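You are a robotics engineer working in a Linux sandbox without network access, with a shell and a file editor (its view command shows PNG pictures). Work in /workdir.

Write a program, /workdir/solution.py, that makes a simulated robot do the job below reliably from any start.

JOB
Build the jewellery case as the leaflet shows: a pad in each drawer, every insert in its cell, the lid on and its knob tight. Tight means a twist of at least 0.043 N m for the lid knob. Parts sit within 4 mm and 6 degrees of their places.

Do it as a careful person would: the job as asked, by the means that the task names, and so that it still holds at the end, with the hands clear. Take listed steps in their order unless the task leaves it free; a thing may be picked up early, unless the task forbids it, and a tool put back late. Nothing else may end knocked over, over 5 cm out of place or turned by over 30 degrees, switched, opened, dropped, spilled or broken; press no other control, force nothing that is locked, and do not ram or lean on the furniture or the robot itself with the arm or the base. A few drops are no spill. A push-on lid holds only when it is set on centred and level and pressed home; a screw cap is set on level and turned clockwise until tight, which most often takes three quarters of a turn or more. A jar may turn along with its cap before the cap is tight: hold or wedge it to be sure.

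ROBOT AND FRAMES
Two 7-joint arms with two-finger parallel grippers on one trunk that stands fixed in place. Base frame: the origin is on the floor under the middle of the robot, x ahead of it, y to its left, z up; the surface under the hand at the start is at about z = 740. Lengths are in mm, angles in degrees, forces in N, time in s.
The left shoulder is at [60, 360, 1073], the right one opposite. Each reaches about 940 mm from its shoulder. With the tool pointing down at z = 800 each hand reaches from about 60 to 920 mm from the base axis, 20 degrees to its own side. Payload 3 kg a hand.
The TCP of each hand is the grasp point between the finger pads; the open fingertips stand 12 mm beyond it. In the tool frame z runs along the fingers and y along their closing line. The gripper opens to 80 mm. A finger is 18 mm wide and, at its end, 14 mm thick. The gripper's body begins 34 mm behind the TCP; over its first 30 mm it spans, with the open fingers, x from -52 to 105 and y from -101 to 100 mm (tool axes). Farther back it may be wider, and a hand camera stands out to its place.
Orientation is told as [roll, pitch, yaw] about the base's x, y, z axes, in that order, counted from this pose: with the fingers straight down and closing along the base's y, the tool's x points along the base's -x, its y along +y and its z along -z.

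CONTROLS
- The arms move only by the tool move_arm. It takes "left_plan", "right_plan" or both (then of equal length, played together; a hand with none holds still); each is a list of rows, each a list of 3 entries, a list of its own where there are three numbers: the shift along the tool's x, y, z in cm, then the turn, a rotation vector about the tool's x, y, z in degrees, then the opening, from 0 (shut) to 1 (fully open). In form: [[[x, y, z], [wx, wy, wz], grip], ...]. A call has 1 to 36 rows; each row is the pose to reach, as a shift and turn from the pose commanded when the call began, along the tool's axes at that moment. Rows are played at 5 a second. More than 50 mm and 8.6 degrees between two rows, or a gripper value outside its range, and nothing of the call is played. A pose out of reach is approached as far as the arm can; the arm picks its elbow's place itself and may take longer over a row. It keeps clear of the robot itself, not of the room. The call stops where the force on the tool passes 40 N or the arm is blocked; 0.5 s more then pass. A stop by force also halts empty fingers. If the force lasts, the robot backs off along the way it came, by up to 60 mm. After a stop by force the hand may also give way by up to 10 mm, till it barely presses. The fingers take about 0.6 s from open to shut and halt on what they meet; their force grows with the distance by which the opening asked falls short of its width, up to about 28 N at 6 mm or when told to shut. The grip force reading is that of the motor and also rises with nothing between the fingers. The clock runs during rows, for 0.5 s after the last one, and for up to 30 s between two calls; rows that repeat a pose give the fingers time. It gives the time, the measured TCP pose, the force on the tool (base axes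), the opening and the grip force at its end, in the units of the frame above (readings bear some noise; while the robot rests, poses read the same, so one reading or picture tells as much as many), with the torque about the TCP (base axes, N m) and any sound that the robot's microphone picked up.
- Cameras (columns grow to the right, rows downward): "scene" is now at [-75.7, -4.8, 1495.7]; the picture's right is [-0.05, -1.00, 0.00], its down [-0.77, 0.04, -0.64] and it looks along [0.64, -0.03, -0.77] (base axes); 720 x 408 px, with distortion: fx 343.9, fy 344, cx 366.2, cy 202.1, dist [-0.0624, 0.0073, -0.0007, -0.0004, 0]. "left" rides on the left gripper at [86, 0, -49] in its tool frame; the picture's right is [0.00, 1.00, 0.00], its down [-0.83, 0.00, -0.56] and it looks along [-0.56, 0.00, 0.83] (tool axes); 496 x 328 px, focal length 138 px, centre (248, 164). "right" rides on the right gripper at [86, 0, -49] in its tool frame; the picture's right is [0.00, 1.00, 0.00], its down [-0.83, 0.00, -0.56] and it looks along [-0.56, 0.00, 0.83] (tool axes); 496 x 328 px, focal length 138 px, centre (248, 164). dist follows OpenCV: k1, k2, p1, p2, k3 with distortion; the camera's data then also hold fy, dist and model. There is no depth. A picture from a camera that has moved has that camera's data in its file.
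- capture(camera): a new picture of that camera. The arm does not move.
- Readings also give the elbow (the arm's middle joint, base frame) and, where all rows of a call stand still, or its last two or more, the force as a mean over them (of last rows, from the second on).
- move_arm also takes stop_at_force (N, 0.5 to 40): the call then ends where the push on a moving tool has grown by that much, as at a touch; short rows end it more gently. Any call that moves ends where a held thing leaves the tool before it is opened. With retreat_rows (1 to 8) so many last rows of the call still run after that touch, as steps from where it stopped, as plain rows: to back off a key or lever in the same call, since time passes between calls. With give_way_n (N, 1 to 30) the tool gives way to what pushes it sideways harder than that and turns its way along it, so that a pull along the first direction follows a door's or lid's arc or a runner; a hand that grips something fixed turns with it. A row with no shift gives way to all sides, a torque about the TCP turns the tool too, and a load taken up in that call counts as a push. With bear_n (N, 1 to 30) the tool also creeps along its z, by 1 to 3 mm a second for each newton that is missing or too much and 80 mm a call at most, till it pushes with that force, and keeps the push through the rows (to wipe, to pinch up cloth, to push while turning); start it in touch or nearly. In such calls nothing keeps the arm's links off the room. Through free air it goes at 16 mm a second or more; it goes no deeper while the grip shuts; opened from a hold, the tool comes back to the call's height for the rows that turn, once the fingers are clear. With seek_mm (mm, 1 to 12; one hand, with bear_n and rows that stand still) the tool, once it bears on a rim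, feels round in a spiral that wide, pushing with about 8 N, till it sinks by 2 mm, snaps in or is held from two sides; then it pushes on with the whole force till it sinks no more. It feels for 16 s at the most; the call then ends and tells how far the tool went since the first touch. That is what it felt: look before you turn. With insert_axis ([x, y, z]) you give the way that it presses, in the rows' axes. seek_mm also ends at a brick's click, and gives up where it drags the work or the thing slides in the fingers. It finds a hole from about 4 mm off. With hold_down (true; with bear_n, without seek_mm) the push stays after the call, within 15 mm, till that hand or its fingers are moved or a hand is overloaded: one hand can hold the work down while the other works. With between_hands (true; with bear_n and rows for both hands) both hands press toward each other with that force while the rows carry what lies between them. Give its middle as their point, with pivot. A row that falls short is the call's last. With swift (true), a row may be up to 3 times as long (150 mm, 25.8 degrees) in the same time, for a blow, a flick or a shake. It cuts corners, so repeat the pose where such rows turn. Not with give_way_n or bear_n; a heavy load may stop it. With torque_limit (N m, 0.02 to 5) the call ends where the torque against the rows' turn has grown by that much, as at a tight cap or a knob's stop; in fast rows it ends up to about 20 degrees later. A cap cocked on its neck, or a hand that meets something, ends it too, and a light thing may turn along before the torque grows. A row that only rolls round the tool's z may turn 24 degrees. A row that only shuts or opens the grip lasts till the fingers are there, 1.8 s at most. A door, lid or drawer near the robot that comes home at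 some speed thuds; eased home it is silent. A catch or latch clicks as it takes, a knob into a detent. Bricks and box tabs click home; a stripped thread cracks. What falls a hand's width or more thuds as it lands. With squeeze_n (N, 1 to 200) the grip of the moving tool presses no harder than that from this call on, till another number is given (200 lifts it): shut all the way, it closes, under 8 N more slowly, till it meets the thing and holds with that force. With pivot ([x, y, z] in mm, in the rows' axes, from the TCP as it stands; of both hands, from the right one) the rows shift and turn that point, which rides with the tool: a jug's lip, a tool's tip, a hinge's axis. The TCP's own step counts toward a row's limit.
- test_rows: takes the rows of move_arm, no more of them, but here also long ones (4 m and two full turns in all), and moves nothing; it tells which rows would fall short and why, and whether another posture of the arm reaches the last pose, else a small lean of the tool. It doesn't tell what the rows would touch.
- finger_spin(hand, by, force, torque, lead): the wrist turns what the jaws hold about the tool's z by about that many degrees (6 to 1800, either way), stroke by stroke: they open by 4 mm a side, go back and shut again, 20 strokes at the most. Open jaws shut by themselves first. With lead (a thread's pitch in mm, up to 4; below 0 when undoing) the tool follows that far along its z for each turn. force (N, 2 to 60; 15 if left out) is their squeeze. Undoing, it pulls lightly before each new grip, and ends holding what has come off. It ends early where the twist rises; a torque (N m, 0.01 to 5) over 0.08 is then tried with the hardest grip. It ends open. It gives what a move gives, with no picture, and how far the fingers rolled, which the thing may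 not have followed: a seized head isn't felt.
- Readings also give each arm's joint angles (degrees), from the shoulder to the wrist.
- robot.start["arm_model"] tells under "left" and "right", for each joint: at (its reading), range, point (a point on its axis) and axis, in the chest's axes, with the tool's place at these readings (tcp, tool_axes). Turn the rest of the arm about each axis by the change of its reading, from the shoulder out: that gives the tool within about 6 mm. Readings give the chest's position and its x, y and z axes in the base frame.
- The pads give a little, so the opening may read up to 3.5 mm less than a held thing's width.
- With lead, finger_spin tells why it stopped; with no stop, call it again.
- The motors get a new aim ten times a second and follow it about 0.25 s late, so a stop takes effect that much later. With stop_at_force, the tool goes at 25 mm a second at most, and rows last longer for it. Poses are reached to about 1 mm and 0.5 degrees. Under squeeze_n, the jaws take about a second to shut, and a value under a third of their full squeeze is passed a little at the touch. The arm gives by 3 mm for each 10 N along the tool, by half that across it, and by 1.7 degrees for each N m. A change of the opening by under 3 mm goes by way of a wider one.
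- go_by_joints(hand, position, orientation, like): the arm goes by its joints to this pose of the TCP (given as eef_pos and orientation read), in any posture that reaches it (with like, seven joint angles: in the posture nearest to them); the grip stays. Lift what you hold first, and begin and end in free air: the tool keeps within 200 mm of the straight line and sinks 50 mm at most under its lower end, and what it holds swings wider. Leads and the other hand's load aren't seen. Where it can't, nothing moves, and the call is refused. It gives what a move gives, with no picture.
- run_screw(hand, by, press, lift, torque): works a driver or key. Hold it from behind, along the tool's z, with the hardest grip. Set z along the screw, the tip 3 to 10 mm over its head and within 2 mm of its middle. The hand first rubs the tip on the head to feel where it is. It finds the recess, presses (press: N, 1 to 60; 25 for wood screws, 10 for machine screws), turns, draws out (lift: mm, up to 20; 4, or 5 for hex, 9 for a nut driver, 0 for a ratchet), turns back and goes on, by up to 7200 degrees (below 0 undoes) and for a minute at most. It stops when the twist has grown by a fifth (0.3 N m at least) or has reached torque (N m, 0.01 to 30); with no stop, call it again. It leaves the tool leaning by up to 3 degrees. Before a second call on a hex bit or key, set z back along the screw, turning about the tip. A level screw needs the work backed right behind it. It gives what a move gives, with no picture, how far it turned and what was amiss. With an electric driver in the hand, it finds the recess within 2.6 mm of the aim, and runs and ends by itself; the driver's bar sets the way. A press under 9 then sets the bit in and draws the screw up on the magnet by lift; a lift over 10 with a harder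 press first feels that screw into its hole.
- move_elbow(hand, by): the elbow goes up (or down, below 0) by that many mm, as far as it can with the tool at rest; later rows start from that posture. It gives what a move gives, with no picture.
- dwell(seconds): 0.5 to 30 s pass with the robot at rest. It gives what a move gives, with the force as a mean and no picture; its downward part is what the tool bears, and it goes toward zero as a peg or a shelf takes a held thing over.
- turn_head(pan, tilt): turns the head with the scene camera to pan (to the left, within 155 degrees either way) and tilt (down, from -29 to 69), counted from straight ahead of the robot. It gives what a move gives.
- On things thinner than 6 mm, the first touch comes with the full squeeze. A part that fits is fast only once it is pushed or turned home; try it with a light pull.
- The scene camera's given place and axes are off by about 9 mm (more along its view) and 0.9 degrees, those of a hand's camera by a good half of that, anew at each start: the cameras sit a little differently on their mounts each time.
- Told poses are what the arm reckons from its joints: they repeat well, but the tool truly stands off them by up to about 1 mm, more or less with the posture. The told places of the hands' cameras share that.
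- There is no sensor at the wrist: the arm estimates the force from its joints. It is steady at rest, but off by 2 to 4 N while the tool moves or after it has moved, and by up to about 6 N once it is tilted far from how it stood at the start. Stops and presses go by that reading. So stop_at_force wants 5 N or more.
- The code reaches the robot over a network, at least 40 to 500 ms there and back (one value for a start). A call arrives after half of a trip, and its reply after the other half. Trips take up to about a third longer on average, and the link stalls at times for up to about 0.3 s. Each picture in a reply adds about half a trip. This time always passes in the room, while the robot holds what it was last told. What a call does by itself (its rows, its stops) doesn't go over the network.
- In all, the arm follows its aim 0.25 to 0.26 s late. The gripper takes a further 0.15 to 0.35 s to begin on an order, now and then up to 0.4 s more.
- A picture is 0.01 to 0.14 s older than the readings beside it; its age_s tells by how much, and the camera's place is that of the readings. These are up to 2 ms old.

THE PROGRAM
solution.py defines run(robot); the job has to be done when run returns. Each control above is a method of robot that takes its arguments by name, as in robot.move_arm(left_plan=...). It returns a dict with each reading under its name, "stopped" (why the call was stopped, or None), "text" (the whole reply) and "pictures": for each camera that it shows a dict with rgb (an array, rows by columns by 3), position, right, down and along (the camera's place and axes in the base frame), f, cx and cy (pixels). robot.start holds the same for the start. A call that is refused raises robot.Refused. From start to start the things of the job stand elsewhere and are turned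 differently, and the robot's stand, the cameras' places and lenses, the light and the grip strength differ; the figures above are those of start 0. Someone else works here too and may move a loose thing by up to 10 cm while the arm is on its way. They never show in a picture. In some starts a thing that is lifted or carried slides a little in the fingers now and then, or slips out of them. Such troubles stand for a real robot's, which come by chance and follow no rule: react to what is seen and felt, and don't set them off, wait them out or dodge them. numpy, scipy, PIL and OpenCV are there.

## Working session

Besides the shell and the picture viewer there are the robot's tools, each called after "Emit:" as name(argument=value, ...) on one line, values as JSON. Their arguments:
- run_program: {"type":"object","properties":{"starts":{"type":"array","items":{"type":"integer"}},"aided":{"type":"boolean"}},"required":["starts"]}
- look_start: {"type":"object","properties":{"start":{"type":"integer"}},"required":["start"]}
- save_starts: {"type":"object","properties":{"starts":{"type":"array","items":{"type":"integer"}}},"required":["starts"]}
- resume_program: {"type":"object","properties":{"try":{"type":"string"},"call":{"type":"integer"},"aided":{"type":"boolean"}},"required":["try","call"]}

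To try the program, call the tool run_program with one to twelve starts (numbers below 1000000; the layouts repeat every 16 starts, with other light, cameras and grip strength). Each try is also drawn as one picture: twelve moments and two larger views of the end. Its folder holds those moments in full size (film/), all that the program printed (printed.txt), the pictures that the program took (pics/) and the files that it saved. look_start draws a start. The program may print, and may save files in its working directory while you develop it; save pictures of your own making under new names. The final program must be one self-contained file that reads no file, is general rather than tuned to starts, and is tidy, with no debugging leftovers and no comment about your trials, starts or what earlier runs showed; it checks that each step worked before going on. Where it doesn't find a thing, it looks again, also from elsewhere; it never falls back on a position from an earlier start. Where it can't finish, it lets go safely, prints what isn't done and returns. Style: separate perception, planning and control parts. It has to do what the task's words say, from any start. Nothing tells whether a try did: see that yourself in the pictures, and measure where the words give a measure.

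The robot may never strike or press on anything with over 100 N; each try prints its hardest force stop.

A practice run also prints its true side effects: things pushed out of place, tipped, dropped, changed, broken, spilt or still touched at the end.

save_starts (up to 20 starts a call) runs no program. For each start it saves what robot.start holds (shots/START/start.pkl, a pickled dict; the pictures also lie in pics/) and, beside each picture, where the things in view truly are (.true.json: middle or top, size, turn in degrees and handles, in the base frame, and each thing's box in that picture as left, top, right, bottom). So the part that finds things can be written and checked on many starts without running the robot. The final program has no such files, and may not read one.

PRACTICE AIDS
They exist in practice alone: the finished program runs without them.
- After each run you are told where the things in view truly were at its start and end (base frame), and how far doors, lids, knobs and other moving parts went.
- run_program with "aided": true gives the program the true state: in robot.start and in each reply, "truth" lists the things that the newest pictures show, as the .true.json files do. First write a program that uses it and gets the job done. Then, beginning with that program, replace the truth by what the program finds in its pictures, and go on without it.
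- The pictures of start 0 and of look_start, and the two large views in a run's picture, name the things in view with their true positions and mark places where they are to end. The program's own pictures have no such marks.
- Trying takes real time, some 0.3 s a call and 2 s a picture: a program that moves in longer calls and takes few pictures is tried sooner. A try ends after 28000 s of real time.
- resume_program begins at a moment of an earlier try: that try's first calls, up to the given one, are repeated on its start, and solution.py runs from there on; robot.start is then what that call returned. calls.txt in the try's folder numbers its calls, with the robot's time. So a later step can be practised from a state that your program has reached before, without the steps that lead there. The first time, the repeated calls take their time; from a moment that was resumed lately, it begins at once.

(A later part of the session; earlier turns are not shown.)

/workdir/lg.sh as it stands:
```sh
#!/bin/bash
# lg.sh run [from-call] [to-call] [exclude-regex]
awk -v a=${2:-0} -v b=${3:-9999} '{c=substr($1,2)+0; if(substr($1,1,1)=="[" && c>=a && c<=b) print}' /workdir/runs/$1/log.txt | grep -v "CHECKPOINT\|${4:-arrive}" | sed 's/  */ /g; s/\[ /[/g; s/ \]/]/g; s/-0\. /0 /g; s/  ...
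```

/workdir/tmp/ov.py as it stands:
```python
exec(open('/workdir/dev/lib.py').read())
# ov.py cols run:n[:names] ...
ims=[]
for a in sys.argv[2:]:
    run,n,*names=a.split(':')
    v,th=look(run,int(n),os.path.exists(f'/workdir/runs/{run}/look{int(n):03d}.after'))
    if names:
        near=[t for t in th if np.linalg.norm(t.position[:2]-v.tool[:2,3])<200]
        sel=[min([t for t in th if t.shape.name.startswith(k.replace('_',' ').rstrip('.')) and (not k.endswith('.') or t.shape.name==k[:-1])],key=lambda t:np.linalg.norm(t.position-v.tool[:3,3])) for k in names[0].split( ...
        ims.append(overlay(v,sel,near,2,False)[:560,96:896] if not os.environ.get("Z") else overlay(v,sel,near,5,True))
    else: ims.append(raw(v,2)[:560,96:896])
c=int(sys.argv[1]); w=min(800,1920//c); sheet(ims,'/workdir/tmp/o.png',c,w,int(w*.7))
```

Emit:
run_program(starts=[20,21,22,23,24,25,26,27,28,29,30,31], aided=true)

```text
start 20: the program ran to its end; ended at 365 s after 157 calls; force stops 0; side effects: none; picture: runs/018_start20/film.png
truly, at the start (base frame, mm): jewellery case middle [707.0, -214.0, 774.0], turned -1.0 degrees; small drawer middle [507.0, -23.0, 755.0], turned -89.0 degrees; drawer pad middle [759.0, -14.0, 748.0], turned -172.0 degrees; small drawer middle [651.0, -87.0, 755.0], turned -91.0 degrees; drawer pad middle [635.0, 77.0, 748.0], turned 172.0 degrees; small drawer middle [478.0, 251.0, 755.0], turned -103.0 degrees; drawer pad middle [818.0, 170.0, 748.0], turned -9.0 degrees; long divider middle [633.0, 336.0, 759.0], turned 2.0 degrees; short divider middle [634.0, 304.0, 759.0], turned 2.0 degrees; short divider middle [635.0, 272.0, 759.0], turned 2.0 degrees; ring roll middle [698.0, -606.0, 748.0], turned -132.0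 degrees; ring roll middle [693.0, -382.0, 748.0], turned 30.0 degrees; ring roll middle [567.0, -187.0, 748.0], turned 1.0 degrees; watch pillow middle [466.0, -255.0, 753.0], turned -138.0 degrees; stud pad middle [599.0, -404.0, 748.0], turned 49.0 degrees; watch pillow middle [524.0, -132.0, 753.0], turned 89.0 degrees
truly, at the end (base frame, mm): jewellery case middle [579.0, 120.0, 774.0], turned 105.0 degrees; small drawer middle [507.0, -23.0, 755.0], turned -89.0 degrees; drawer pad middle [512.0, -23.0, 750.0], turned 91.0 degrees; small drawer middle [651.0, -87.0, 755.0], turned -91.0 degrees; drawer pad middle [653.0, 139.0, 753.0], turned 105.0 degrees; small drawer middle [659.0, 141.0, 757.0], turned 105.0 degrees; drawer pad middle [656.0, -87.0, 750.0], turned 89.0 degrees; long divider middle [633.0, 336.0, 759.0], turned 2.0 degrees; short divider middle [634.0, 304.0, 759.0], turned 2.0 degrees; short divider middle [635.0, 272.0, 759.0], turned 2.0 degrees; ring roll middle [698.0, -606.0, 748.0], turned -132.0 degrees; ring roll middle [693.0, -382.0, 748.0], turned 30.0 degrees; ring roll middle [567.0, -187.0, 748.0], turned 1.0 degrees; watch pillow middle [466.0, -255.0, 753.0], turned -138.0 degrees; stud pad middle [599.0, -404.0, 748.0], turned 49.0 degrees; watch pillow middle [524.0, -132.0, 753.0], turned 89.0 degrees
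<run_path>.Stuck: the drawer is nowhere to be seen

start 21: the program ran to its end; ended at 364 s after 148 calls; force stops 0; side effects: none; picture: runs/018_start21/film.png
truly, at the start (base frame, mm): jewellery case middle [768.0, 106.0, 774.0], turned 85.0 degrees; small drawer middle [622.0, 206.0, 755.0], turned 72.0 degrees; drawer pad middle [699.0, 404.0, 748.0], turned 44.0 degrees; small drawer middle [493.0, 295.0, 755.0], turned -92.0 degrees; drawer pad middle [754.0, 276.0, 748.0], turned 133.0 degrees; small drawer middle [533.0, 372.0, 755.0], turned -86.0 degrees; drawer pad middle [598.0, 50.0, 748.0], turned 111.0 degrees; long divider middle [520.0, 527.0, 759.0], turned 9.0 degrees; short divider middle [525.0, 496.0, 759.0], turned 9.0 degrees; short divider middle [530.0, 464.0, 759.0], turned 9.0 degrees; ring roll middle [518.0, -250.0, 748.0], turned 162.0 degrees; ring roll middle [804.0, -367.0, 748.0], turned 136.0 degrees; ring roll middle [553.0, -70.0, 748.0], turned -113.0 degrees; watch pillow middle [463.0, 113.0, 753.0], turned 49.0 degrees; stud pad middle [481.0, -96.0, 748.0], turned -39.0 degrees; watch pillow middle [491.0, -175.0, 753.0], turned -168.0 degrees
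truly, at the end (base frame, mm): jewellery case middle [600.0, -20.0, 774.0], turned 165.0 degrees; small drawer middle [621.0, 60.0, 757.0], turned 166.0 degrees; drawer pad middle [619.0, 54.0, 753.0], turned 166.0 degrees; small drawer middle [494.0, 295.0, 755.0], turned -92.0 degrees; drawer pad middle [499.0, 295.0, 750.0], turned -92.0 degrees; small drawer middle [533.0, 371.0, 755.0], turned -86.0 degrees; drawer pad middle [539.0, 372.0, 750.0], turned 94.0 degrees; long divider middle [520.0, 527.0, 759.0], turned 9.0 degrees; short divider middle [525.0, 496.0, 759.0], turned 9.0 degrees; short divider middle [530.0, 464.0, 759.0], turned 9.0 degrees; ring roll middle [518.0, -250.0, 748.0], turned 162.0 degrees; ring roll middle [804.0, -367.0, 748.0], turned 136.0 degrees; ring roll middle [580.0, -160.0, 748.0], turned -30.0 degrees; watch pillow middle [463.0, 113.0, 753.0], turned 49.0 degrees; stud pad middle [481.0, -96.0, 748.0], turned -39.0 degrees; watch pillow middle [491.0, -175.0, 753.0], turned -168.0 degrees
<run_path>.Stuck: the drawer is nowhere to be seen

start 22: the program ran to its end; ended at 312 s after 147 calls; force stops 0; side effects: none; picture: runs/018_start22/film.png
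truly, at the start (base frame, mm): jewellery case middle [446.0, -12.0, 774.0], turned 106.0 degrees; small drawer middle [431.0, 162.0, 755.0], turned -113.0 degrees; drawer pad middle [711.0, 87.0, 748.0], turned -172.0 degrees; small drawer middle [488.0, 281.0, 755.0], turned -129.0 degrees; drawer pad middle [606.0, -8.0, 748.0], turned -26.0 degrees; small drawer middle [364.0, 307.0, 755.0], turned -179.0 degrees; drawer pad middle [617.0, 228.0, 748.0], turned 35.0 degrees; long divider middle [477.0, 461.0, 759.0], turned 4.0 degrees; short divider middle [479.0, 429.0, 759.0], turned 4.0 degrees; short divider middle [482.0, 397.0, 759.0], turned 4.0 degrees; ring roll middle [393.0, -412.0, 748.0], turned 84.0 degrees; ring roll middle [639.0, -435.0, 748.0], turned -37.0 degrees; ring roll middle [342.0, -295.0, 748.0], turned -150.0 degrees; watch pillow middle [464.0, -214.0, 753.0], turned -133.0 degrees; stud pad middle [704.0, -14.0, 748.0], turned 80.0 degrees; watch pillow middle [377.0, -211.0, 753.0], turned 128.0 degrees
truly, at the end (base frame, mm): jewellery case middle [398.0, -81.0, 774.0], turned -180.0 degrees; small drawer middle [431.0, 162.0, 755.0], turned -113.0 degrees; drawer pad middle [437.0, 159.0, 750.0], turned -113.0 degrees; small drawer middle [488.0, 281.0, 755.0], turned -129.0 degrees; drawer pad middle [493.0, 277.0, 750.0], turned 51.0 degrees; small drawer middle [399.0, 2.0, 757.0], turned 179.0 degrees; drawer pad middle [399.0, -4.0, 753.0], turned -1.0 degrees; long divider middle [477.0, 461.0, 759.0], turned 4.0 degrees; short divider middle [479.0, 429.0, 759.0], turned 4.0 degrees; short divider middle [482.0, 397.0, 759.0], turned 4.0 degrees; ring roll middle [393.0, -412.0, 748.0], turned 84.0 degrees;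 ring roll middle [639.0, -435.0, 748.0], turned -37.0 degrees; ring roll middle [342.0, -295.0, 748.0], turned -150.0 degrees; watch pillow middle [464.0, -214.0, 753.0], turned -133.0 degrees; stud pad middle [704.0, -14.0, 748.0], turned 80.0 degrees; watch pillow middle [377.0, -211.0, 753.0], turned 128.0 degrees
<run_path>.Stuck: the drawer is nowhere to be seen

start 23: the program ran to its end; ended at 1274 s after 497 calls; force stops 0; side effects: none; picture: runs/018_start23/film.png
truly, at the start (base frame, mm): jewellery case middle [664.0, -50.0, 774.0], turned -179.0 degrees; small drawer middle [666.0, 68.0, 755.0], turned 94.0 degrees; drawer pad middle [821.0, -61.0, 748.0], turned 54.0 degrees; small drawer middle [564.0, 208.0, 755.0], turned 172.0 degrees; drawer pad middle [815.0, 110.0, 748.0], turned -167.0 degrees; small drawer middle [691.0, 220.0, 755.0], turned 0.0 degrees; drawer pad middle [854.0, 298.0, 748.0], turned -124.0 degrees; long divider middle [696.0, 411.0, 759.0], turned 27.0 degrees; short divider middle [710.0, 382.0, 759.0], turned 27.0 degrees; short divider middle [725.0, 354.0, 759.0], turned 27.0 degrees; ring roll middle [583.0, -483.0, 748.0], turned -69.0 degrees; ring roll middle [648.0, -147.0, 748.0], turned 92.0 degrees; ring roll middle [674.0, -444.0, 748.0], turned -29.0 degrees; watch pillow middle [560.0, -259.0, 753.0], turned 107.0 degrees; stud pad middle [594.0, -170.0, 748.0], turned 97.0 degrees; watch pillow middle [566.0, -389.0, 753.0], turned -97.0 degrees
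truly, at the end (base frame, mm): jewellery case middle [564.0, 66.0, 774.0], turned 9.0 degrees; long divider middle [564.0, 66.0, 793.0], turned 8.0 degrees; short divider middle [538.0, 63.0, 793.0], turned -81.0 degrees; short divider middle [590.0, 70.0, 793.0], turned -82.0 degrees; ring roll middle [517.0, 35.0, 787.0], turned 9.0 degrees; ring roll middle [519.0, 19.0, 787.0], turned 8.0 degrees; ring roll middle [514.0, 50.0, 787.0], turned -171.0 degrees; watch pillow middle [561.0, 90.0, 792.0], turned 8.0 degrees; stud pad middle [568.0, 41.0, 787.0], turned 8.0 degrees; watch pillow middle [613.0, 98.0, 792.0], turned -172.0 degrees; stud pad middle [620.0, 50.0, 787.0], turned 8.0 degrees; window lid middle [564.0, 66.0, 809.0], turned 9.0 degrees; lid knob middle [564.0, 66.0, 824.0], turned -53.0 degrees; yellow t-shirt middle [609.0, -688.0, 773.0], its own corners (two of the hem, then the upper outer ends) [[589.0, -737.0, 746.0], [595.0, -671.0, 745.0], [589.0, -603.0, 745.0], [647.0, -754.0, 745.0]], the middle of its top edge [624.0, -633.0, 765.0], 20% lying open; carton tray middle [714.0, -690.0, 775.0], turned -90.0 degrees; ring box lid middle [661.0, 753.0, 750.0], turned 7.0 degrees

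start 24: the program ran to its end; ended at 1293 s after 508 calls; force stops 2, the hardest at 40 N; side effects: none; picture: runs/018_start24/film.png
truly, at the start (base frame, mm): jewellery case middle [522.0, -72.0, 774.0], turned 97.0 degrees; small drawer middle [433.0, 156.0, 755.0], turned 135.0 degrees; drawer pad middle [736.0, -67.0, 748.0], turned -177.0 degrees; small drawer middle [800.0, 220.0, 755.0], turned 95.0 degrees; drawer pad middle [571.0, 150.0, 748.0], turned 29.0 degrees; small drawer middle [398.0, 3.0, 755.0], turned 178.0 degrees; drawer pad middle [690.0, 56.0, 748.0], turned 138.0 degrees; long divider middle [567.0, 359.0, 759.0], turned -3.0 degrees; short divider middle [565.0, 327.0, 759.0], turned -3.0 degrees; short divider middle [564.0, 295.0, 759.0], turned -3.0 degrees; ring roll middle [630.0, -556.0, 748.0], turned 61.0 degrees; ring roll middle [440.0, -410.0, 748.0], turned -20.0 degrees; ring roll middle [670.0, -404.0, 748.0], turned -20.0 degrees; watch pillow middle [419.0, -230.0, 753.0], turned 89.0 degrees; stud pad middle [648.0, -131.0, 748.0], turned -73.0 degrees; watch pillow middle [532.0, -452.0, 753.0], turned 56.0 degrees
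truly, at the end (base frame, mm): jewellery case middle [439.0, -102.0, 774.0], turned 180.0 degrees; small drawer middle [439.0, -95.0, 759.0], turned 180.0 degrees; small drawer middle [383.0, -95.0, 759.0], turned 180.0 degrees; small drawer middle [495.0, -95.0, 759.0], turned 180.0 degrees; long divider middle [439.0, -101.0, 793.0], turned 180.0 degrees; short divider middle [465.0, -101.0, 793.0], turned -90.0 degrees; short divider middle [413.0, -101.0, 793.0], turned -90.0 degrees; ring roll middle [492.0, -92.0, 787.0], turned 180.0 degrees; ring roll middle [491.0, -77.0, 787.0], turned 179.0 degrees; ring roll middle [492.0, -61.0, 787.0], turned 0.0 degrees; watch pillow middle [439.0, -126.0, 792.0], turned 179.0 degrees; stud pad middle [439.0, -77.0, 787.0], turned -1.0 degrees; watch pillow middle [386.0, -126.0, 792.0], turned 179.0 degrees; stud pad middle [386.0, -76.0, 787.0], turned 0.0 degrees; window lid middle [439.0, -102.0, 809.0], turned 0.0 degrees; lid knob middle [439.0, -102.0, 824.0], turned -145.0 degrees

start 25: the program ran to its end; ended at 428 s after 202 calls; force stops 0; side effects: none; picture: runs/018_start25/film.png
truly, at the start (base frame, mm): jewellery case middle [729.0, -62.0, 774.0], turned -82.0 degrees; small drawer middle [564.0, -113.0, 755.0], turned 90.0 degrees; drawer pad middle [773.0, 88.0, 748.0], turned -87.0 degrees; small drawer middle [531.0, 102.0, 755.0], turned -139.0 degrees; drawer pad middle [745.0, 200.0, 748.0], turned 141.0 degrees; small drawer middle [482.0, 234.0, 755.0], turned -80.0 degrees; drawer pad middle [744.0, 311.0, 748.0], turned -82.0 degrees; long divider middle [496.0, 412.0, 759.0], turned 6.0 degrees; short divider middle [499.0, 381.0, 759.0], turned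 6.0 degrees; short divider middle [503.0, 349.0, 759.0], turned 6.0 degrees; ring roll middle [488.0, -358.0, 748.0], turned -91.0 degrees; ring roll middle [686.0, -512.0, 748.0], turned -44.0 degrees; ring roll middle [646.0, -406.0, 748.0], turned -60.0 degrees; watch pillow middle [463.0, -9.0, 753.0], turned 169.0 degrees; stud pad middle [640.0, -202.0, 748.0], turned -109.0 degrees; watch pillow middle [608.0, -288.0, 753.0], turned -36.0 degrees
truly, at the end (base frame, mm): jewellery case middle [503.0, -29.0, 774.0], turned 0.0 degrees; small drawer middle [448.0, -114.0, 757.0], turned 0.0 degrees; drawer pad middle [448.0, -108.0, 753.0], turned -180.0 degrees; small drawer middle [532.0, 101.0, 755.0], turned -138.0 degrees; drawer pad middle [535.0, 97.0, 750.0], turned -138.0 degrees; small drawer middle [502.0, -35.0, 759.0], turned 0.0 degrees; long divider middle [496.0, 412.0, 759.0], turned 6.0 degrees; short divider middle [499.0, 381.0, 759.0], turned 6.0 degrees; short divider middle [503.0, 349.0, 759.0], turned 6.0 degrees; ring roll middle [488.0, -358.0, 748.0], turned -91.0 degrees; ring roll middle [686.0, -512.0, 748.0], turned -44.0 degrees; ring roll middle [646.0, -406.0, 748.0], turned -60.0 degrees; watch pillow middle [609.0, 259.0, 753.0], turned 0.0 degrees; stud pad middle [682.0, -98.0, 748.0], turned -90.0 degrees; watch pillow middle [608.0, -288.0, 753.0], turned -36.0 degrees; stud pad middle [464.0, -274.0, 748.0], turned -110.0 degrees
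<run_path>.Stuck: the drawer is nowhere to be seen

start 26: the program ran to its end; ended at 481 s after 228 calls; force stops 0; side effects: none; picture: runs/018_start26/film.png
truly, at the start (base frame, mm): jewellery case middle [732.0, -2.0, 774.0], turned -115.0 degrees; small drawer middle [532.0, 120.0, 755.0], turned 174.0 degrees; drawer pad middle [640.0, 159.0, 748.0], turned -86.0 degrees; small drawer middle [498.0, 267.0, 755.0], turned -99.0 degrees; drawer pad middle [669.0, 237.0, 748.0], turned 81.0 degrees; small drawer middle [463.0, 398.0, 755.0], turned -18.0 degrees; drawer pad middle [832.0, 339.0, 748.0], turned 125.0 degrees; long divider middle [601.0, 479.0, 759.0], turned -7.0 degrees; short divider middle [597.0, 448.0, 759.0], turned -7.0 degrees; short divider middle [593.0, 416.0, 759.0], turned -7.0 degrees; ring roll middle [562.0, -22.0, 748.0], turned -115.0 degrees; ring roll middle [478.0, -218.0, 748.0], turned 20.0 degrees; ring roll middle [465.0, -133.0, 748.0], turned -78.0 degrees; watch pillow middle [565.0, -105.0, 753.0], turned -128.0 degrees; stud pad middle [553.0, -270.0, 748.0], turned -50.0 degrees; watch pillow middle [659.0, -325.0, 753.0], turned -73.0 degrees
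truly, at the end (base frame, mm): jewellery case middle [496.0, 61.0, 774.0], turned 91.0 degrees; small drawer middle [505.0, 6.0, 759.0], turned 90.0 degrees; drawer pad middle [502.0, 60.0, 754.0], turned -90.0 degrees; small drawer middle [579.0, 117.0, 757.0], turned 91.0 degrees; small drawer middle [507.0, 60.0, 759.0], turned 90.0 degrees; drawer pad middle [574.0, 117.0, 753.0], turned 91.0 degrees; long divider middle [601.0, 479.0, 759.0], turned -7.0 degrees; short divider middle [597.0, 448.0, 759.0], turned -7.0 degrees; short divider middle [593.0, 416.0, 759.0], turned -7.0 degrees; ring roll middle [565.0, -190.0, 748.0], turned -30.0 degrees; ring roll middle [478.0, -218.0, 748.0], turned 20.0 degrees; ring roll middle [465.0, -133.0, 748.0], turned -78.0 degrees; watch pillow middle [565.0, -105.0, 753.0], turned -128.0 degrees; stud pad middle [553.0, -270.0, 748.0], turned -50.0 degrees; watch pillow middle [659.0, -325.0, 753.0], turned -73.0 degrees; stud pad middle [756.0, -345.0, 748.0], turned 28.0 degrees
<run_path>.Stuck: the drawer is nowhere to be seen

start 27: the program ran to its end; ended at 1248 s after 504 calls; force stops 2, the hardest at 40 N; side effects: none; picture: runs/018_start27/film.png
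truly, at the start (base frame, mm): jewellery case middle [653.0, -131.0, 774.0], turned -165.0 degrees; small drawer middle [493.0, 16.0, 755.0], turned -89.0 degrees; drawer pad middle [628.0, 46.0, 748.0], turned -80.0 degrees; small drawer middle [481.0, 106.0, 755.0], turned -87.0 degrees; drawer pad middle [729.0, 38.0, 748.0], turned -177.0 degrees; small drawer middle [428.0, 181.0, 755.0], turned -94.0 degrees; drawer pad middle [751.0, 211.0, 748.0], turned 3.0 degrees; long divider middle [551.0, 317.0, 759.0], turned -8.0 degrees; short divider middle [546.0, 285.0, 759.0], turned -8.0 degrees; short divider middle [542.0, 254.0, 759.0], turned -8.0 degrees; ring roll middle [430.0, -433.0, 748.0], turned 121.0 degrees; ring roll middle [568.0, -487.0, 748.0], turned -128.0 degrees; ring roll middle [700.0, -566.0, 748.0], turned -168.0 degrees; watch pillow middle [432.0, -268.0, 753.0], turned 76.0 degrees; stud pad middle [511.0, -296.0, 748.0], turned -76.0 degrees; watch pillow middle [522.0, -583.0, 753.0], turned 42.0 degrees
truly, at the end (base frame, mm): jewellery case middle [647.0, -119.0, 774.0], turned -103.0 degrees; small drawer middle [639.0, -117.0, 759.0], turned -103.0 degrees; drawer pad middle [630.0, -172.0, 754.0], turned 76.0 degrees; small drawer middle [625.0, -171.0, 759.0], turned -103.0 degrees; small drawer middle [652.0, -64.0, 759.0], turned -102.0 degrees; long divider middle [648.0, -119.0, 793.0], turned -103.0 degrees; short divider middle [653.0, -94.0, 793.0], turned -13.0 degrees; short divider middle [641.0, -145.0, 793.0], turned -13.0 degrees; ring roll middle [650.0, -66.0, 787.0], turned 77.0 degrees; ring roll middle [634.0, -62.0, 787.0], turned 77.0 degrees; watch pillow middle [672.0, -125.0, 792.0], turned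 77.0 degrees; stud pad middle [623.0, -114.0, 787.0], turned -103.0 degrees; watch pillow middle [660.0, -175.0, 792.0], turned 77.0 degrees; stud pad middle [612.0, -165.0, 787.0], turned -103.0 degrees; window lid middle [647.0, -119.0, 809.0], turned 78.0 degrees; lid knob middle [647.0, -119.0, 824.0], turned -167.0 degrees

start 28: the program ran to its end; ended at 473 s after 236 calls; force stops 0; side effects: none; picture: runs/018_start28/film.png
truly, at the start (base frame, mm): jewellery case middle [789.0, 56.0, 774.0], turned -167.0 degrees; small drawer middle [576.0, 74.0, 755.0], turned 31.0 degrees; drawer pad middle [851.0, 194.0, 748.0], turned -84.0 degrees; small drawer middle [545.0, 207.0, 755.0], turned -109.0 degrees; drawer pad middle [702.0, 215.0, 748.0], turned -93.0 degrees; small drawer middle [489.0, 356.0, 755.0], turned -166.0 degrees; drawer pad middle [767.0, 352.0, 748.0], turned -73.0 degrees; long divider middle [598.0, 451.0, 759.0], turned 5.0 degrees; short divider middle [601.0, 419.0, 759.0], turned 5.0 degrees; short divider middle [604.0, 387.0, 759.0], turned 5.0 degrees; ring roll middle [614.0, -62.0, 748.0], turned 37.0 degrees; ring roll middle [602.0, -137.0, 748.0], turned -128.0 degrees; ring roll middle [503.0, -340.0, 748.0], turned -8.0 degrees; watch pillow middle [613.0, -238.0, 753.0], turned 171.0 degrees; stud pad middle [790.0, -447.0, 748.0], turned 95.0 degrees; watch pillow middle [713.0, -333.0, 753.0], turned 76.0 degrees
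truly, at the end (base frame, mm): jewellery case middle [538.0, 58.0, 774.0], turned -179.0 degrees; small drawer middle [539.0, 66.0, 759.0], turned -179.0 degrees; small drawer middle [481.0, 141.0, 757.0], turned -179.0 degrees; small drawer middle [594.0, 66.0, 759.0], turned -179.0 degrees; drawer pad middle [482.0, 134.0, 753.0], turned 1.0 degrees; long divider middle [598.0, 451.0, 759.0], turned 5.0 degrees; short divider middle [601.0, 419.0, 759.0], turned 5.0 degrees; short divider middle [604.0, 387.0, 759.0], turned 5.0 degrees; ring roll middle [614.0, -62.0, 748.0], turned 37.0 degrees; ring roll middle [602.0, -137.0, 748.0], turned -128.0 degrees; ring roll middle [503.0, -340.0, 748.0], turned -8.0 degrees; watch pillow middle [613.0, -238.0, 753.0], turned 171.0 degrees; stud pad middle [790.0, -447.0, 748.0], turned 95.0 degrees; watch pillow middle [713.0, -333.0, 753.0], turned 76.0 degrees; stud pad middle [571.0, -321.0, 748.0], turned -89.0 degrees; window lid middle [776.0, -181.0, 750.0], turned -111.0 degrees
<run_path>.Stuck: the drawer is nowhere to be seen

start 29: the program ran to its end; ended at 450 s after 219 calls; force stops 0; side effects: none; picture: runs/018_start29/film.png
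truly, at the start (base frame, mm): jewellery case middle [756.0, 11.0, 774.0], turned 28.0 degrees; small drawer middle [626.0, 158.0, 755.0], turned -77.0 degrees; drawer pad middle [496.0, -11.0, 748.0], turned -10.0 degrees; small drawer middle [556.0, 243.0, 755.0], turned -88.0 degrees; drawer pad middle [782.0, 220.0, 748.0], turned -71.0 degrees; small drawer middle [612.0, 328.0, 755.0], turned -96.0 degrees; drawer pad middle [848.0, 310.0, 748.0], turned 88.0 degrees; long divider middle [711.0, 462.0, 759.0], turned 9.0 degrees; short divider middle [716.0, 430.0, 759.0], turned 9.0 degrees; short divider middle [721.0, 399.0, 759.0], turned 9.0 degrees; ring roll middle [586.0, -41.0, 748.0], turned -86.0 degrees; ring roll middle [683.0, -242.0, 748.0], turned -109.0 degrees; ring roll middle [768.0, -181.0, 748.0], turned 92.0 degrees; watch pillow middle [561.0, -274.0, 753.0], turned -17.0 degrees; stud pad middle [604.0, -169.0, 748.0], turned -9.0 degrees; watch pillow middle [555.0, -428.0, 753.0], turned 134.0 degrees
truly, at the end (base frame, mm): jewellery case middle [527.0, -60.0, 774.0], turned 172.0 degrees; drawer pad middle [617.0, 327.0, 750.0], turned -97.0 degrees; small drawer middle [588.0, -19.0, 759.0], turned 173.0 degrees; small drawer middle [612.0, 328.0, 755.0], turned -96.0 degrees; drawer pad middle [587.0, -25.0, 754.0], turned 173.0 degrees; long divider middle [711.0, 462.0, 759.0], turned 9.0 degrees; short divider middle [716.0, 430.0, 759.0], turned 9.0 degrees; short divider middle [721.0, 399.0, 759.0], turned 9.0 degrees; ring roll middle [700.0, -144.0, 748.0], turned -60.0 degrees; ring roll middle [683.0, -242.0, 748.0], turned -109.0 degrees; ring roll middle [768.0, -181.0, 748.0], turned 92.0 degrees; watch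 pillow middle [561.0, -274.0, 753.0], turned -17.0 degrees; stud pad middle [604.0, -169.0, 748.0], turned -9.0 degrees; watch pillow middle [555.0, -428.0, 753.0], turned 134.0 degrees; stud pad middle [646.0, -387.0, 748.0], turned 87.0 degrees; window lid middle [871.0, -242.0, 750.0], turned 97.0 degrees
<run_path>.Stuck: the case is nowhere to be seen

start 30: the program ran to its end; ended at 598 s after 283 calls; force stops 0; side effects: none; picture: runs/018_start30/film.png
truly, at the start (base frame, mm): jewellery case middle [711.0, -164.0, 774.0], turned -93.0 degrees; small drawer middle [440.0, 75.0, 755.0], turned 171.0 degrees; drawer pad middle [735.0, 80.0, 748.0], turned -9.0 degrees; small drawer middle [501.0, -108.0, 755.0], turned -14.0 degrees; drawer pad middle [624.0, 162.0, 748.0], turned 97.0 degrees; small drawer middle [463.0, 238.0, 755.0], turned -140.0 degrees; drawer pad middle [623.0, 6.0, 748.0], turned 164.0 degrees; long divider middle [627.0, 308.0, 759.0], turned 6.0 degrees; short divider middle [631.0, 276.0, 759.0], turned 6.0 degrees; short divider middle [634.0, 245.0, 759.0], turned 6.0 degrees; ring roll middle [573.0, -561.0, 748.0], turned 109.0 degrees; ring roll middle [506.0, -572.0, 748.0], turned -48.0 degrees; ring roll middle [792.0, -347.0, 748.0], turned -125.0 degrees; watch pillow middle [456.0, -311.0, 753.0], turned 103.0 degrees; stud pad middle [584.0, -246.0, 748.0], turned -162.0 degrees; watch pillow middle [493.0, -461.0, 753.0], turned 93.0 degrees
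truly, at the end (base frame, mm): jewellery case middle [611.0, 37.0, 774.0], turned -30.0 degrees; small drawer middle [638.0, -26.0, 759.0], turned -31.0 degrees; small drawer middle [608.0, 31.0, 759.0], turned -30.0 degrees; drawer pad middle [642.0, -21.0, 754.0], turned -31.0 degrees; small drawer middle [559.0, 58.0, 759.0], turned -29.0 degrees; long divider middle [627.0, 308.0, 759.0], turned 6.0 degrees; short divider middle [631.0, 276.0, 759.0], turned 6.0 degrees; short divider middle [634.0, 245.0, 759.0], turned 6.0 degrees; ring roll middle [573.0, -561.0, 748.0], turned 109.0 degrees; ring roll middle [506.0, -572.0, 748.0], turned -48.0 degrees; ring roll middle [792.0, -347.0, 748.0], turned -125.0 degrees; watch pillow middle [456.0, -311.0, 753.0], turned 103.0 degrees; stud pad middle [584.0, -246.0, 748.0], turned -162.0 degrees; watch pillow middle [493.0, -461.0, 753.0], turned 93.0 degrees; stud pad middle [534.0, -339.0, 748.0], turned 90.0 degrees; window lid middle [649.0, -399.0, 750.0], turned -119.0 degrees
<run_path>.Stuck: the case is nowhere to be seen

start 31: the program ran to its end; ended at 469 s after 199 calls; force stops 0; side effects: none; picture: runs/018_start31/film.png
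truly, at the start (base frame, mm): jewellery case middle [745.0, -22.0, 774.0], turned -23.0 degrees; small drawer middle [501.0, 86.0, 755.0], turned -93.0 degrees; drawer pad middle [541.0, -20.0, 748.0], turned -50.0 degrees; small drawer middle [618.0, 181.0, 755.0], turned -89.0 degrees; drawer pad middle [720.0, 300.0, 748.0], turned -109.0 degrees; small drawer middle [460.0, 286.0, 755.0], turned -154.0 degrees; drawer pad middle [759.0, 153.0, 748.0], turned 7.0 degrees; long divider middle [587.0, 431.0, 759.0], turned 1.0 degrees; short divider middle [587.0, 399.0, 759.0], turned 1.0 degrees; short divider middle [588.0, 367.0, 759.0], turned 1.0 degrees; ring roll middle [521.0, -235.0, 748.0], turned -17.0 degrees; ring roll middle [651.0, -411.0, 748.0], turned -116.0 degrees; ring roll middle [583.0, -505.0, 748.0], turned 158.0 degrees; watch pillow middle [590.0, -159.0, 753.0], turned -176.0 degrees; stud pad middle [512.0, -394.0, 748.0], turned 140.0 degrees; watch pillow middle [485.0, -156.0, 753.0], turned 168.0 degrees
truly, at the end (base frame, mm): jewellery case middle [475.0, 30.0, 774.0], turned 86.0 degrees; small drawer middle [781.0, 395.0, 755.0], turned 90.0 degrees; drawer pad middle [775.0, 395.0, 750.0], turned 90.0 degrees; small drawer middle [546.0, -30.0, 758.0], turned 87.0 degrees; small drawer middle [482.0, 29.0, 759.0], turned 86.0 degrees; drawer pad middle [541.0, -30.0, 753.0], turned 87.0 degrees; long divider middle [587.0, 431.0, 759.0], turned 1.0 degrees; short divider middle [587.0, 399.0, 759.0], turned 1.0 degrees; short divider middle [588.0, 367.0, 759.0], turned 1.0 degrees; ring roll middle [521.0, -235.0, 748.0], turned -17.0 degrees; ring roll middle [651.0, -411.0, 748.0], turned -116.0 degrees; ring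 roll middle [583.0, -505.0, 748.0], turned 158.0 degrees; watch pillow middle [590.0, -159.0, 753.0], turned -176.0 degrees; stud pad middle [512.0, -394.0, 748.0], turned 140.0 degrees; watch pillow middle [485.0, -156.0, 753.0], turned 168.0 degrees; stud pad middle [836.0, -421.0, 748.0], turned -47.0 degrees
<run_path>.Stuck: the case is nowhere to be seen
```

```bash
cd /workdir; for s in 20 21 25; do echo == $s; grep -n "drawer in" runs/018_start$s/log.txt | tail -1 | cut -d: -f1 | { read n; sed -n "$((n-4)),$((n+9))p" runs/018_start$s/log.txt | grep -v "JOINTS\|CHECKP" | sed 's/  */ /g' | cut -c1-120; }; done; for s in 29 30 31; do echo == $s; tail -32 runs/018_start$s/log.txt | grep "^\[" | grep -v "JOINTS\|CHECKP\|arrive" | sed 's/  */ /g' | cut -c1-120 | head -12; done
```

```text
== 20
[145 338] standing case 0.79 [ 1.31 -0. 0. 0. 0. 0.52] v28
[145 338] search drawer ([675.96 145.12 740. ])
[145 338] out -1.00 97.45
[145 338] fill a drawer in its bay (1.09,left,[675.96 145.12 740. ])
[148 346] standing drawer 0.17 [0.28 0. 0. 0. 0. 0.1 ] v29
[148 346] search drawer ()
[150 348] search drawer ()
[152 352] search drawer ()
[155 360] search drawer ()
== 21
[137 336] standing case 0.83 [ 0.26 -0.03 0. 0. 0. 0.16] v25
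[137 336] search drawer ([625.37 75.31 740. ])
[137 336] out -0.58 95.90
[137 336] fill a drawer in its bay (0.75,left,[625.37 75.31 740. ])
[139 340] standing drawer 0.22 [-0.34 0.02 0. -0. -0. 1.2 ] v26
[139 340] search drawer ()
[141 343] search drawer ()
[143 346] search drawer ()
[145 353] search drawer ()
== 25
[185 390] feel [ 1.85 -0.84 -17.75] [ 2.2 -1.1 -17.8] [-0.5 0.5 0.4] False
[186 392] grip stud pad 47.70 47.90 44.70
[188 396] feel [ -0. -0. -12.3] [ 0. 0.1 -12.1] [-0.6 1.3 1.8] False
[190 398] fill a drawer in its bay (0.75,left,[ 448.3 -129.32 740. ])
[193 408] standing drawer 0.15 [ 0.16 -0. 0. -0. -0. -1.59] v33
[193 408] search drawer ()
[195 410] search drawer ()
[197 413] search drawer ()
[199 419] search drawer ()
== 29
[210 430] standing case 0.00 [ 5.67 -0.14 -0. 0. -0. -6.36] v34
[210 430] search case ()
[212 432] search case ()
[214 435] search case ()
[216 440] search case ()
[219 450] search case ()
[219 450] EXC r.build)(builder)
[219 450] cpu 35.21
== 30
[274 578] standing case 0.01 [-5.44 4. -0. 0. -0. 8.52] v45
[274 578] search case ()
[276 581] search case ()
[278 584] search case ()
[280 589] search case ()
[283 598] search case ()
[283 598] EXC r.build)(builder)
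[283 598] cpu 39.29
== 31
[190 449] standing case 0.01 [ 4.95 -5.67 0. 0. 0. -5.38] v32
[190 449] search case ()
[192 451] search case ()
[194 454] search case ()
[197 463] search case ()
[199 468] search case ()
[199 468] EXC r.build)(builder)
[199 468] cpu 32.99
```

```bash
cd /workdir && for a in "29 195 210" "30 258 274" "31 168 190"; do set -- $a; echo == $1; W=110 ./lg.sh 018_start$1 $2 $3 "JOINTS\|arrive"; done; python tmp/ov.py 3 018_start20:28:case,drawer. 018_start21:25:case,drawer. 018_start29:33:case,drawer. 018_start29:34:case 018_start30:45:case 018_start31:32:case
```

```text
== 29
200 drawer in [-53.69 -75.55 4.3] [-0.7 2.1 -1.5] None
204 standing case 0.88 [1.24 0.59 0 0 0 0.66] v33
204 out -0.81 73.50
204 measure drawer 1.00 [-0.89 -0.04 0.08 0 0 -0.04] v33
206 feel [0 0 -15.] [0.3 -0.7 -14.5] [-0.6 0.8 -1.] False
207 feel [1.45 -85.52 0.] [1.4 -85.6 -0.6] [-0.5 1.1 -1.7] False
210 standing case 0.00 [5.67 -0.14 0 0 0 -6.36] v34
210 search case ()
== 30
258 grip drawer 49.30 50.40 7.30
264 drawer in [54.23 -76.06 4.09] [-1.2 0.2 -0.7] None
268 standing case 0.92 [-1.91 0.84 0 0 0 -0.64] v44
268 out 1.99 74.27
268 measure drawer 0.81 [0.85 -0.67 0.08 0 0 0.05] v44
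270 feel [0 0 -15.] [0.6 0 -15.] [0.2 -0.1 0.5] False
271 feel [53.6 68.46 0.] [53.3 68.4 0.6] [-0.3 -0.2 0.2] False
274 standing case 0.01 [-5.44 4. 0 0 0 8.52] v45
274 search case ()
== 31
169 standing case 0.89 [0.87 -0.58 0 0 0 0.19] v29
169 search drawer ([622.14 -29.79 740.])
171 standing drawer 0.93 [-0.1 0.64 0 0 0 0.18] v30
173 feel [3.08 -0.96 -21.26] [2.5 -1.1 -21.3] [-1.3 0.6 1.1] False
174 grip drawer 49.30 50.40 6.40
180 drawer in [-54.42 -75.62 4.4] [0.4 1. 0.5] None
184 standing case 0.89 [1.79 0.59 0 0 0 0.56] v31
184 out -1.95 73.67
184 measure drawer 0.91 [-0.68 -0.69 0.09 0 0 -0.05] v31
186 feel [0 0 -15.] [-0.1 0.2 -14.3] [-1.1 0.6 -0.5] False
187 feel [-86.34 -1.92 0.] [-85.9 -2.2 0.] [-0.2 0.2 -0.3] False
190 standing case 0.01 [4.95 -5.67 0 0 0 -5.38] v32
190 search case ()
```

View /workdir/tmp/o.png

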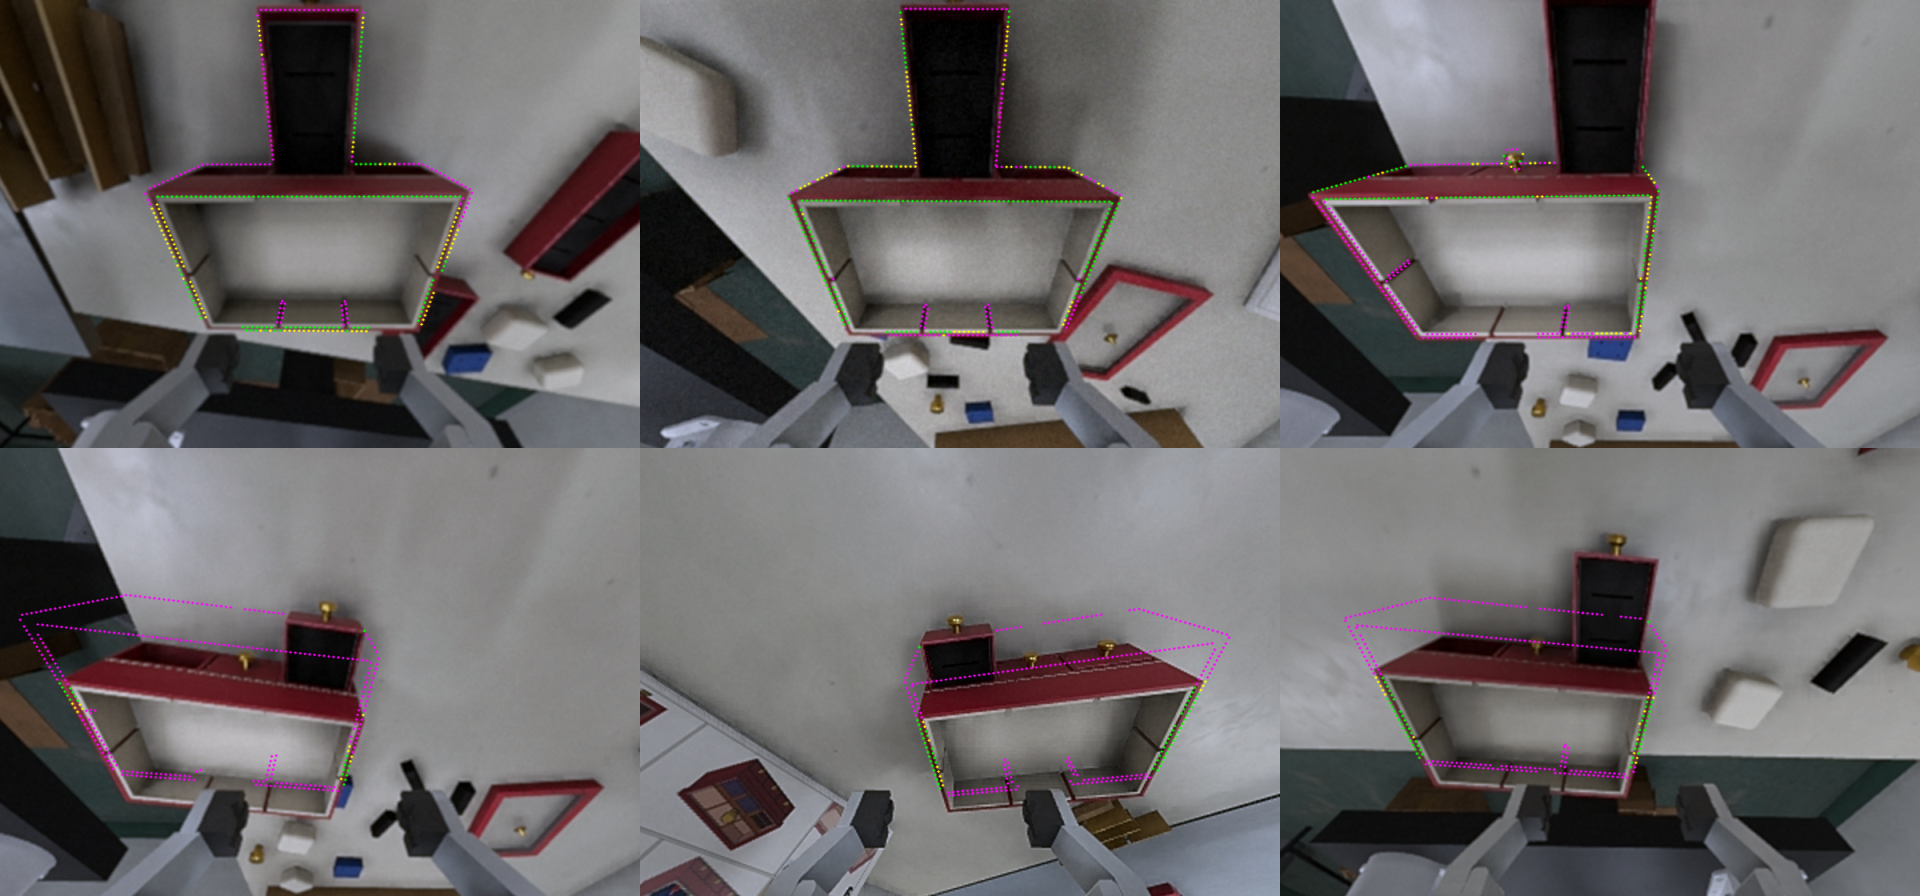

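```bash
cd /workdir && for s in 20 21 22 23 24 25 26 27 28 29 30 31; do echo "== $s $(grep -c 'wound ' runs/018_start$s/log.txt) $(grep ' cpu' runs/018_start$s/log.txt)"; grep "refused\|travel f\|DROPPED\|STOPPED\|pick failed\|SETBACK" runs/018_start$s/log.txt | grep -v "slipped" | sed 's/  */ /g' | cut -c1-130 | head -8; done; grep -h "excess" runs/018*/log.txt | awk '{k=$4; if($5!~/^[-0-9]/)k=k$5; a[k]=a[k]" "$NF} END{for(k in a)print k,a[k]}'; grep -h "short " runs/018*/log.txt | grep -v divider | awk '$NF>1.5{printf "%s ",$NF}'; echo; grep -h "JOINTS" runs/018*/log.txt | tr -d '()' | awk '{split($5,a,","); j1=a[1]<0?-a[1]:a[1]; j3=a[3]<0?-a[3]:a[3]; if(j1>m1)m1=j1; if(j3>m3)m3=j3; if(a[2]<m2)m2=a[2]} END{print m1,m2,m3}'
```

```text
== 20 0 [157 365] cpu 31.83
== 21 0 [148 363] cpu 32.58
== 22 0 [147 312] cpu 35.15
== 23 2 [497 1274] cpu 40.81
[336 770] pick failed
== 24 2 [508 1293] cpu 36.76
[28 93] pick failed
[297 694] STOPPED stopped in row 19 (right hand): the held thing left the tool; the commanded pose is now the measured one
[298 696] DROPPED ring roll [ 547.38 -239.26 777.3 ] 0.00
[308 716] STOPPED stopped in row 16 (right hand): the held thing left the tool; the commanded pose is now the measured one
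[309 718] DROPPED ring roll [ 540.45 -135.96 819.8 ] 0.00
== 25 0 [202 428] cpu 33.43
== 26 0 [228 480] cpu 36.84
== 27 0 [504 1248] cpu 37.83
[56 155] STOPPED stopped in row 12 (left hand): the force on the tool passed its limit at 40 N (the readings are from after the st
[118 294] pick failed
[124 306] STOPPED stopped in row 6 (left hand): the force on the tool passed its limit at 40 N (the readings are from after the st
== 28 0 [236 473] cpu 41.76
[30 94] pick failed
== 29 0 [219 450] cpu 35.21
== 30 0 [283 598] cpu 39.29
== 31 0 [199 468] cpu 32.99
drawerpad  0.90 -0.50 0.80 0.20 0.20 0.30 0.30 0.50 0.50 0.80 0.40 -0.40 0.20 0.40 0.40 0.20 0.10 0.40 0.20 0.50 0.40 0.40 0.30 0.20 0.10 0.50 0.40 0.50 0.60 0.50 0.60 0.90 0.30 0.10 0.00
lid  -1.22 -0.42 -0.07
ringroll  0.41 0.40 0.30 0.78 0.89 0.87 1.06 1.25 1.24
knob  -0.63 0.10 0.56
studpad  0.09 0.19 0.47 0.76 1.02 1.12
watchpillow  0.89 -1.22 -1.43 0.47 0.33 1.52
1.78 
80 -10 113
```

```bash
cd /workdir && ls && wc -l src/*.py dev/*.py && cat mk.sh lg.sh tmp/ed.py
```

```text
__pycache__
dev
lg.sh
mk.sh
pics
runs
shots
solution.py
src
src_015
start0
tmp
   135 src/10_geometry.py
   130 src/20_models.py
   269 src/30_vision.py
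   248 src/35_find.py
   102 src/38_bench.py
    57 src/40_reach.py
   438 src/42_plan.py
   146 src/50_arm.py
   175 src/60_build.py
   247 src/70_job.py
    56 dev/base.py
    87 dev/debug.py
    21 dev/e1.py
    40 dev/e2.py
    18 dev/e3.py
    20 dev/e4.py
    18 dev/e5.py
    61 dev/lib.py
    47 dev/m0.py
    76 dev/meas.py
    22 dev/vis.py
    26 dev/x1.py
    13 dev/x2.py
  2452 total
#!/bin/bash
cd /workdir; cat src/*.py dev/debug.py $@ > solution.py; python -c "
import py_compile;py_compile.compile('solution.py',doraise=True)"; date
#!/bin/bash
# lg.sh run [from-call] [to-call] [exclude-regex]
awk -v a=${2:-0} -v b=${3:-9999} '{c=substr($1,2)+0; if(substr($1,1,1)=="[" && c>=a && c<=b) print}' /workdir/runs/$1/log.txt | grep -v "CHECKPOINT\|${4:-arrive}" | sed 's/  */ /g; s/\[ /[/g; s/ \]/]/g; s/-0\. /0 /g; s/ 0\. / 0 /g;s/ 0\. / 0 /g; s/^\[\([0-9]*\) [0-9]*\]/\1/' | cut -c1-${W:-150}
def sub(f,a,b,n=1):
    s=open(f).read(); assert s.count(a)>=1,(f,a); open(f,'w').write(s.replace(a,b) if n==0 else s.replace(a,b,n))
def cut(f,a,b,new):
    s=open(f).read(); i=s.index(a); j=s.index(b,i) if b else len(s); open(f,'w').write(s[:i]+new+s[j:])
G,M,V,F,B,R,P,A,C=['/workdir/src/'+n+'.py' for n in '10_geometry 20_models 30_vision 35_find 38_bench 40_reach 42_plan 50_arm 60_build'.split()]
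D='/workdir/dev/debug.py'
J='/workdir/src/70_job.py'
```

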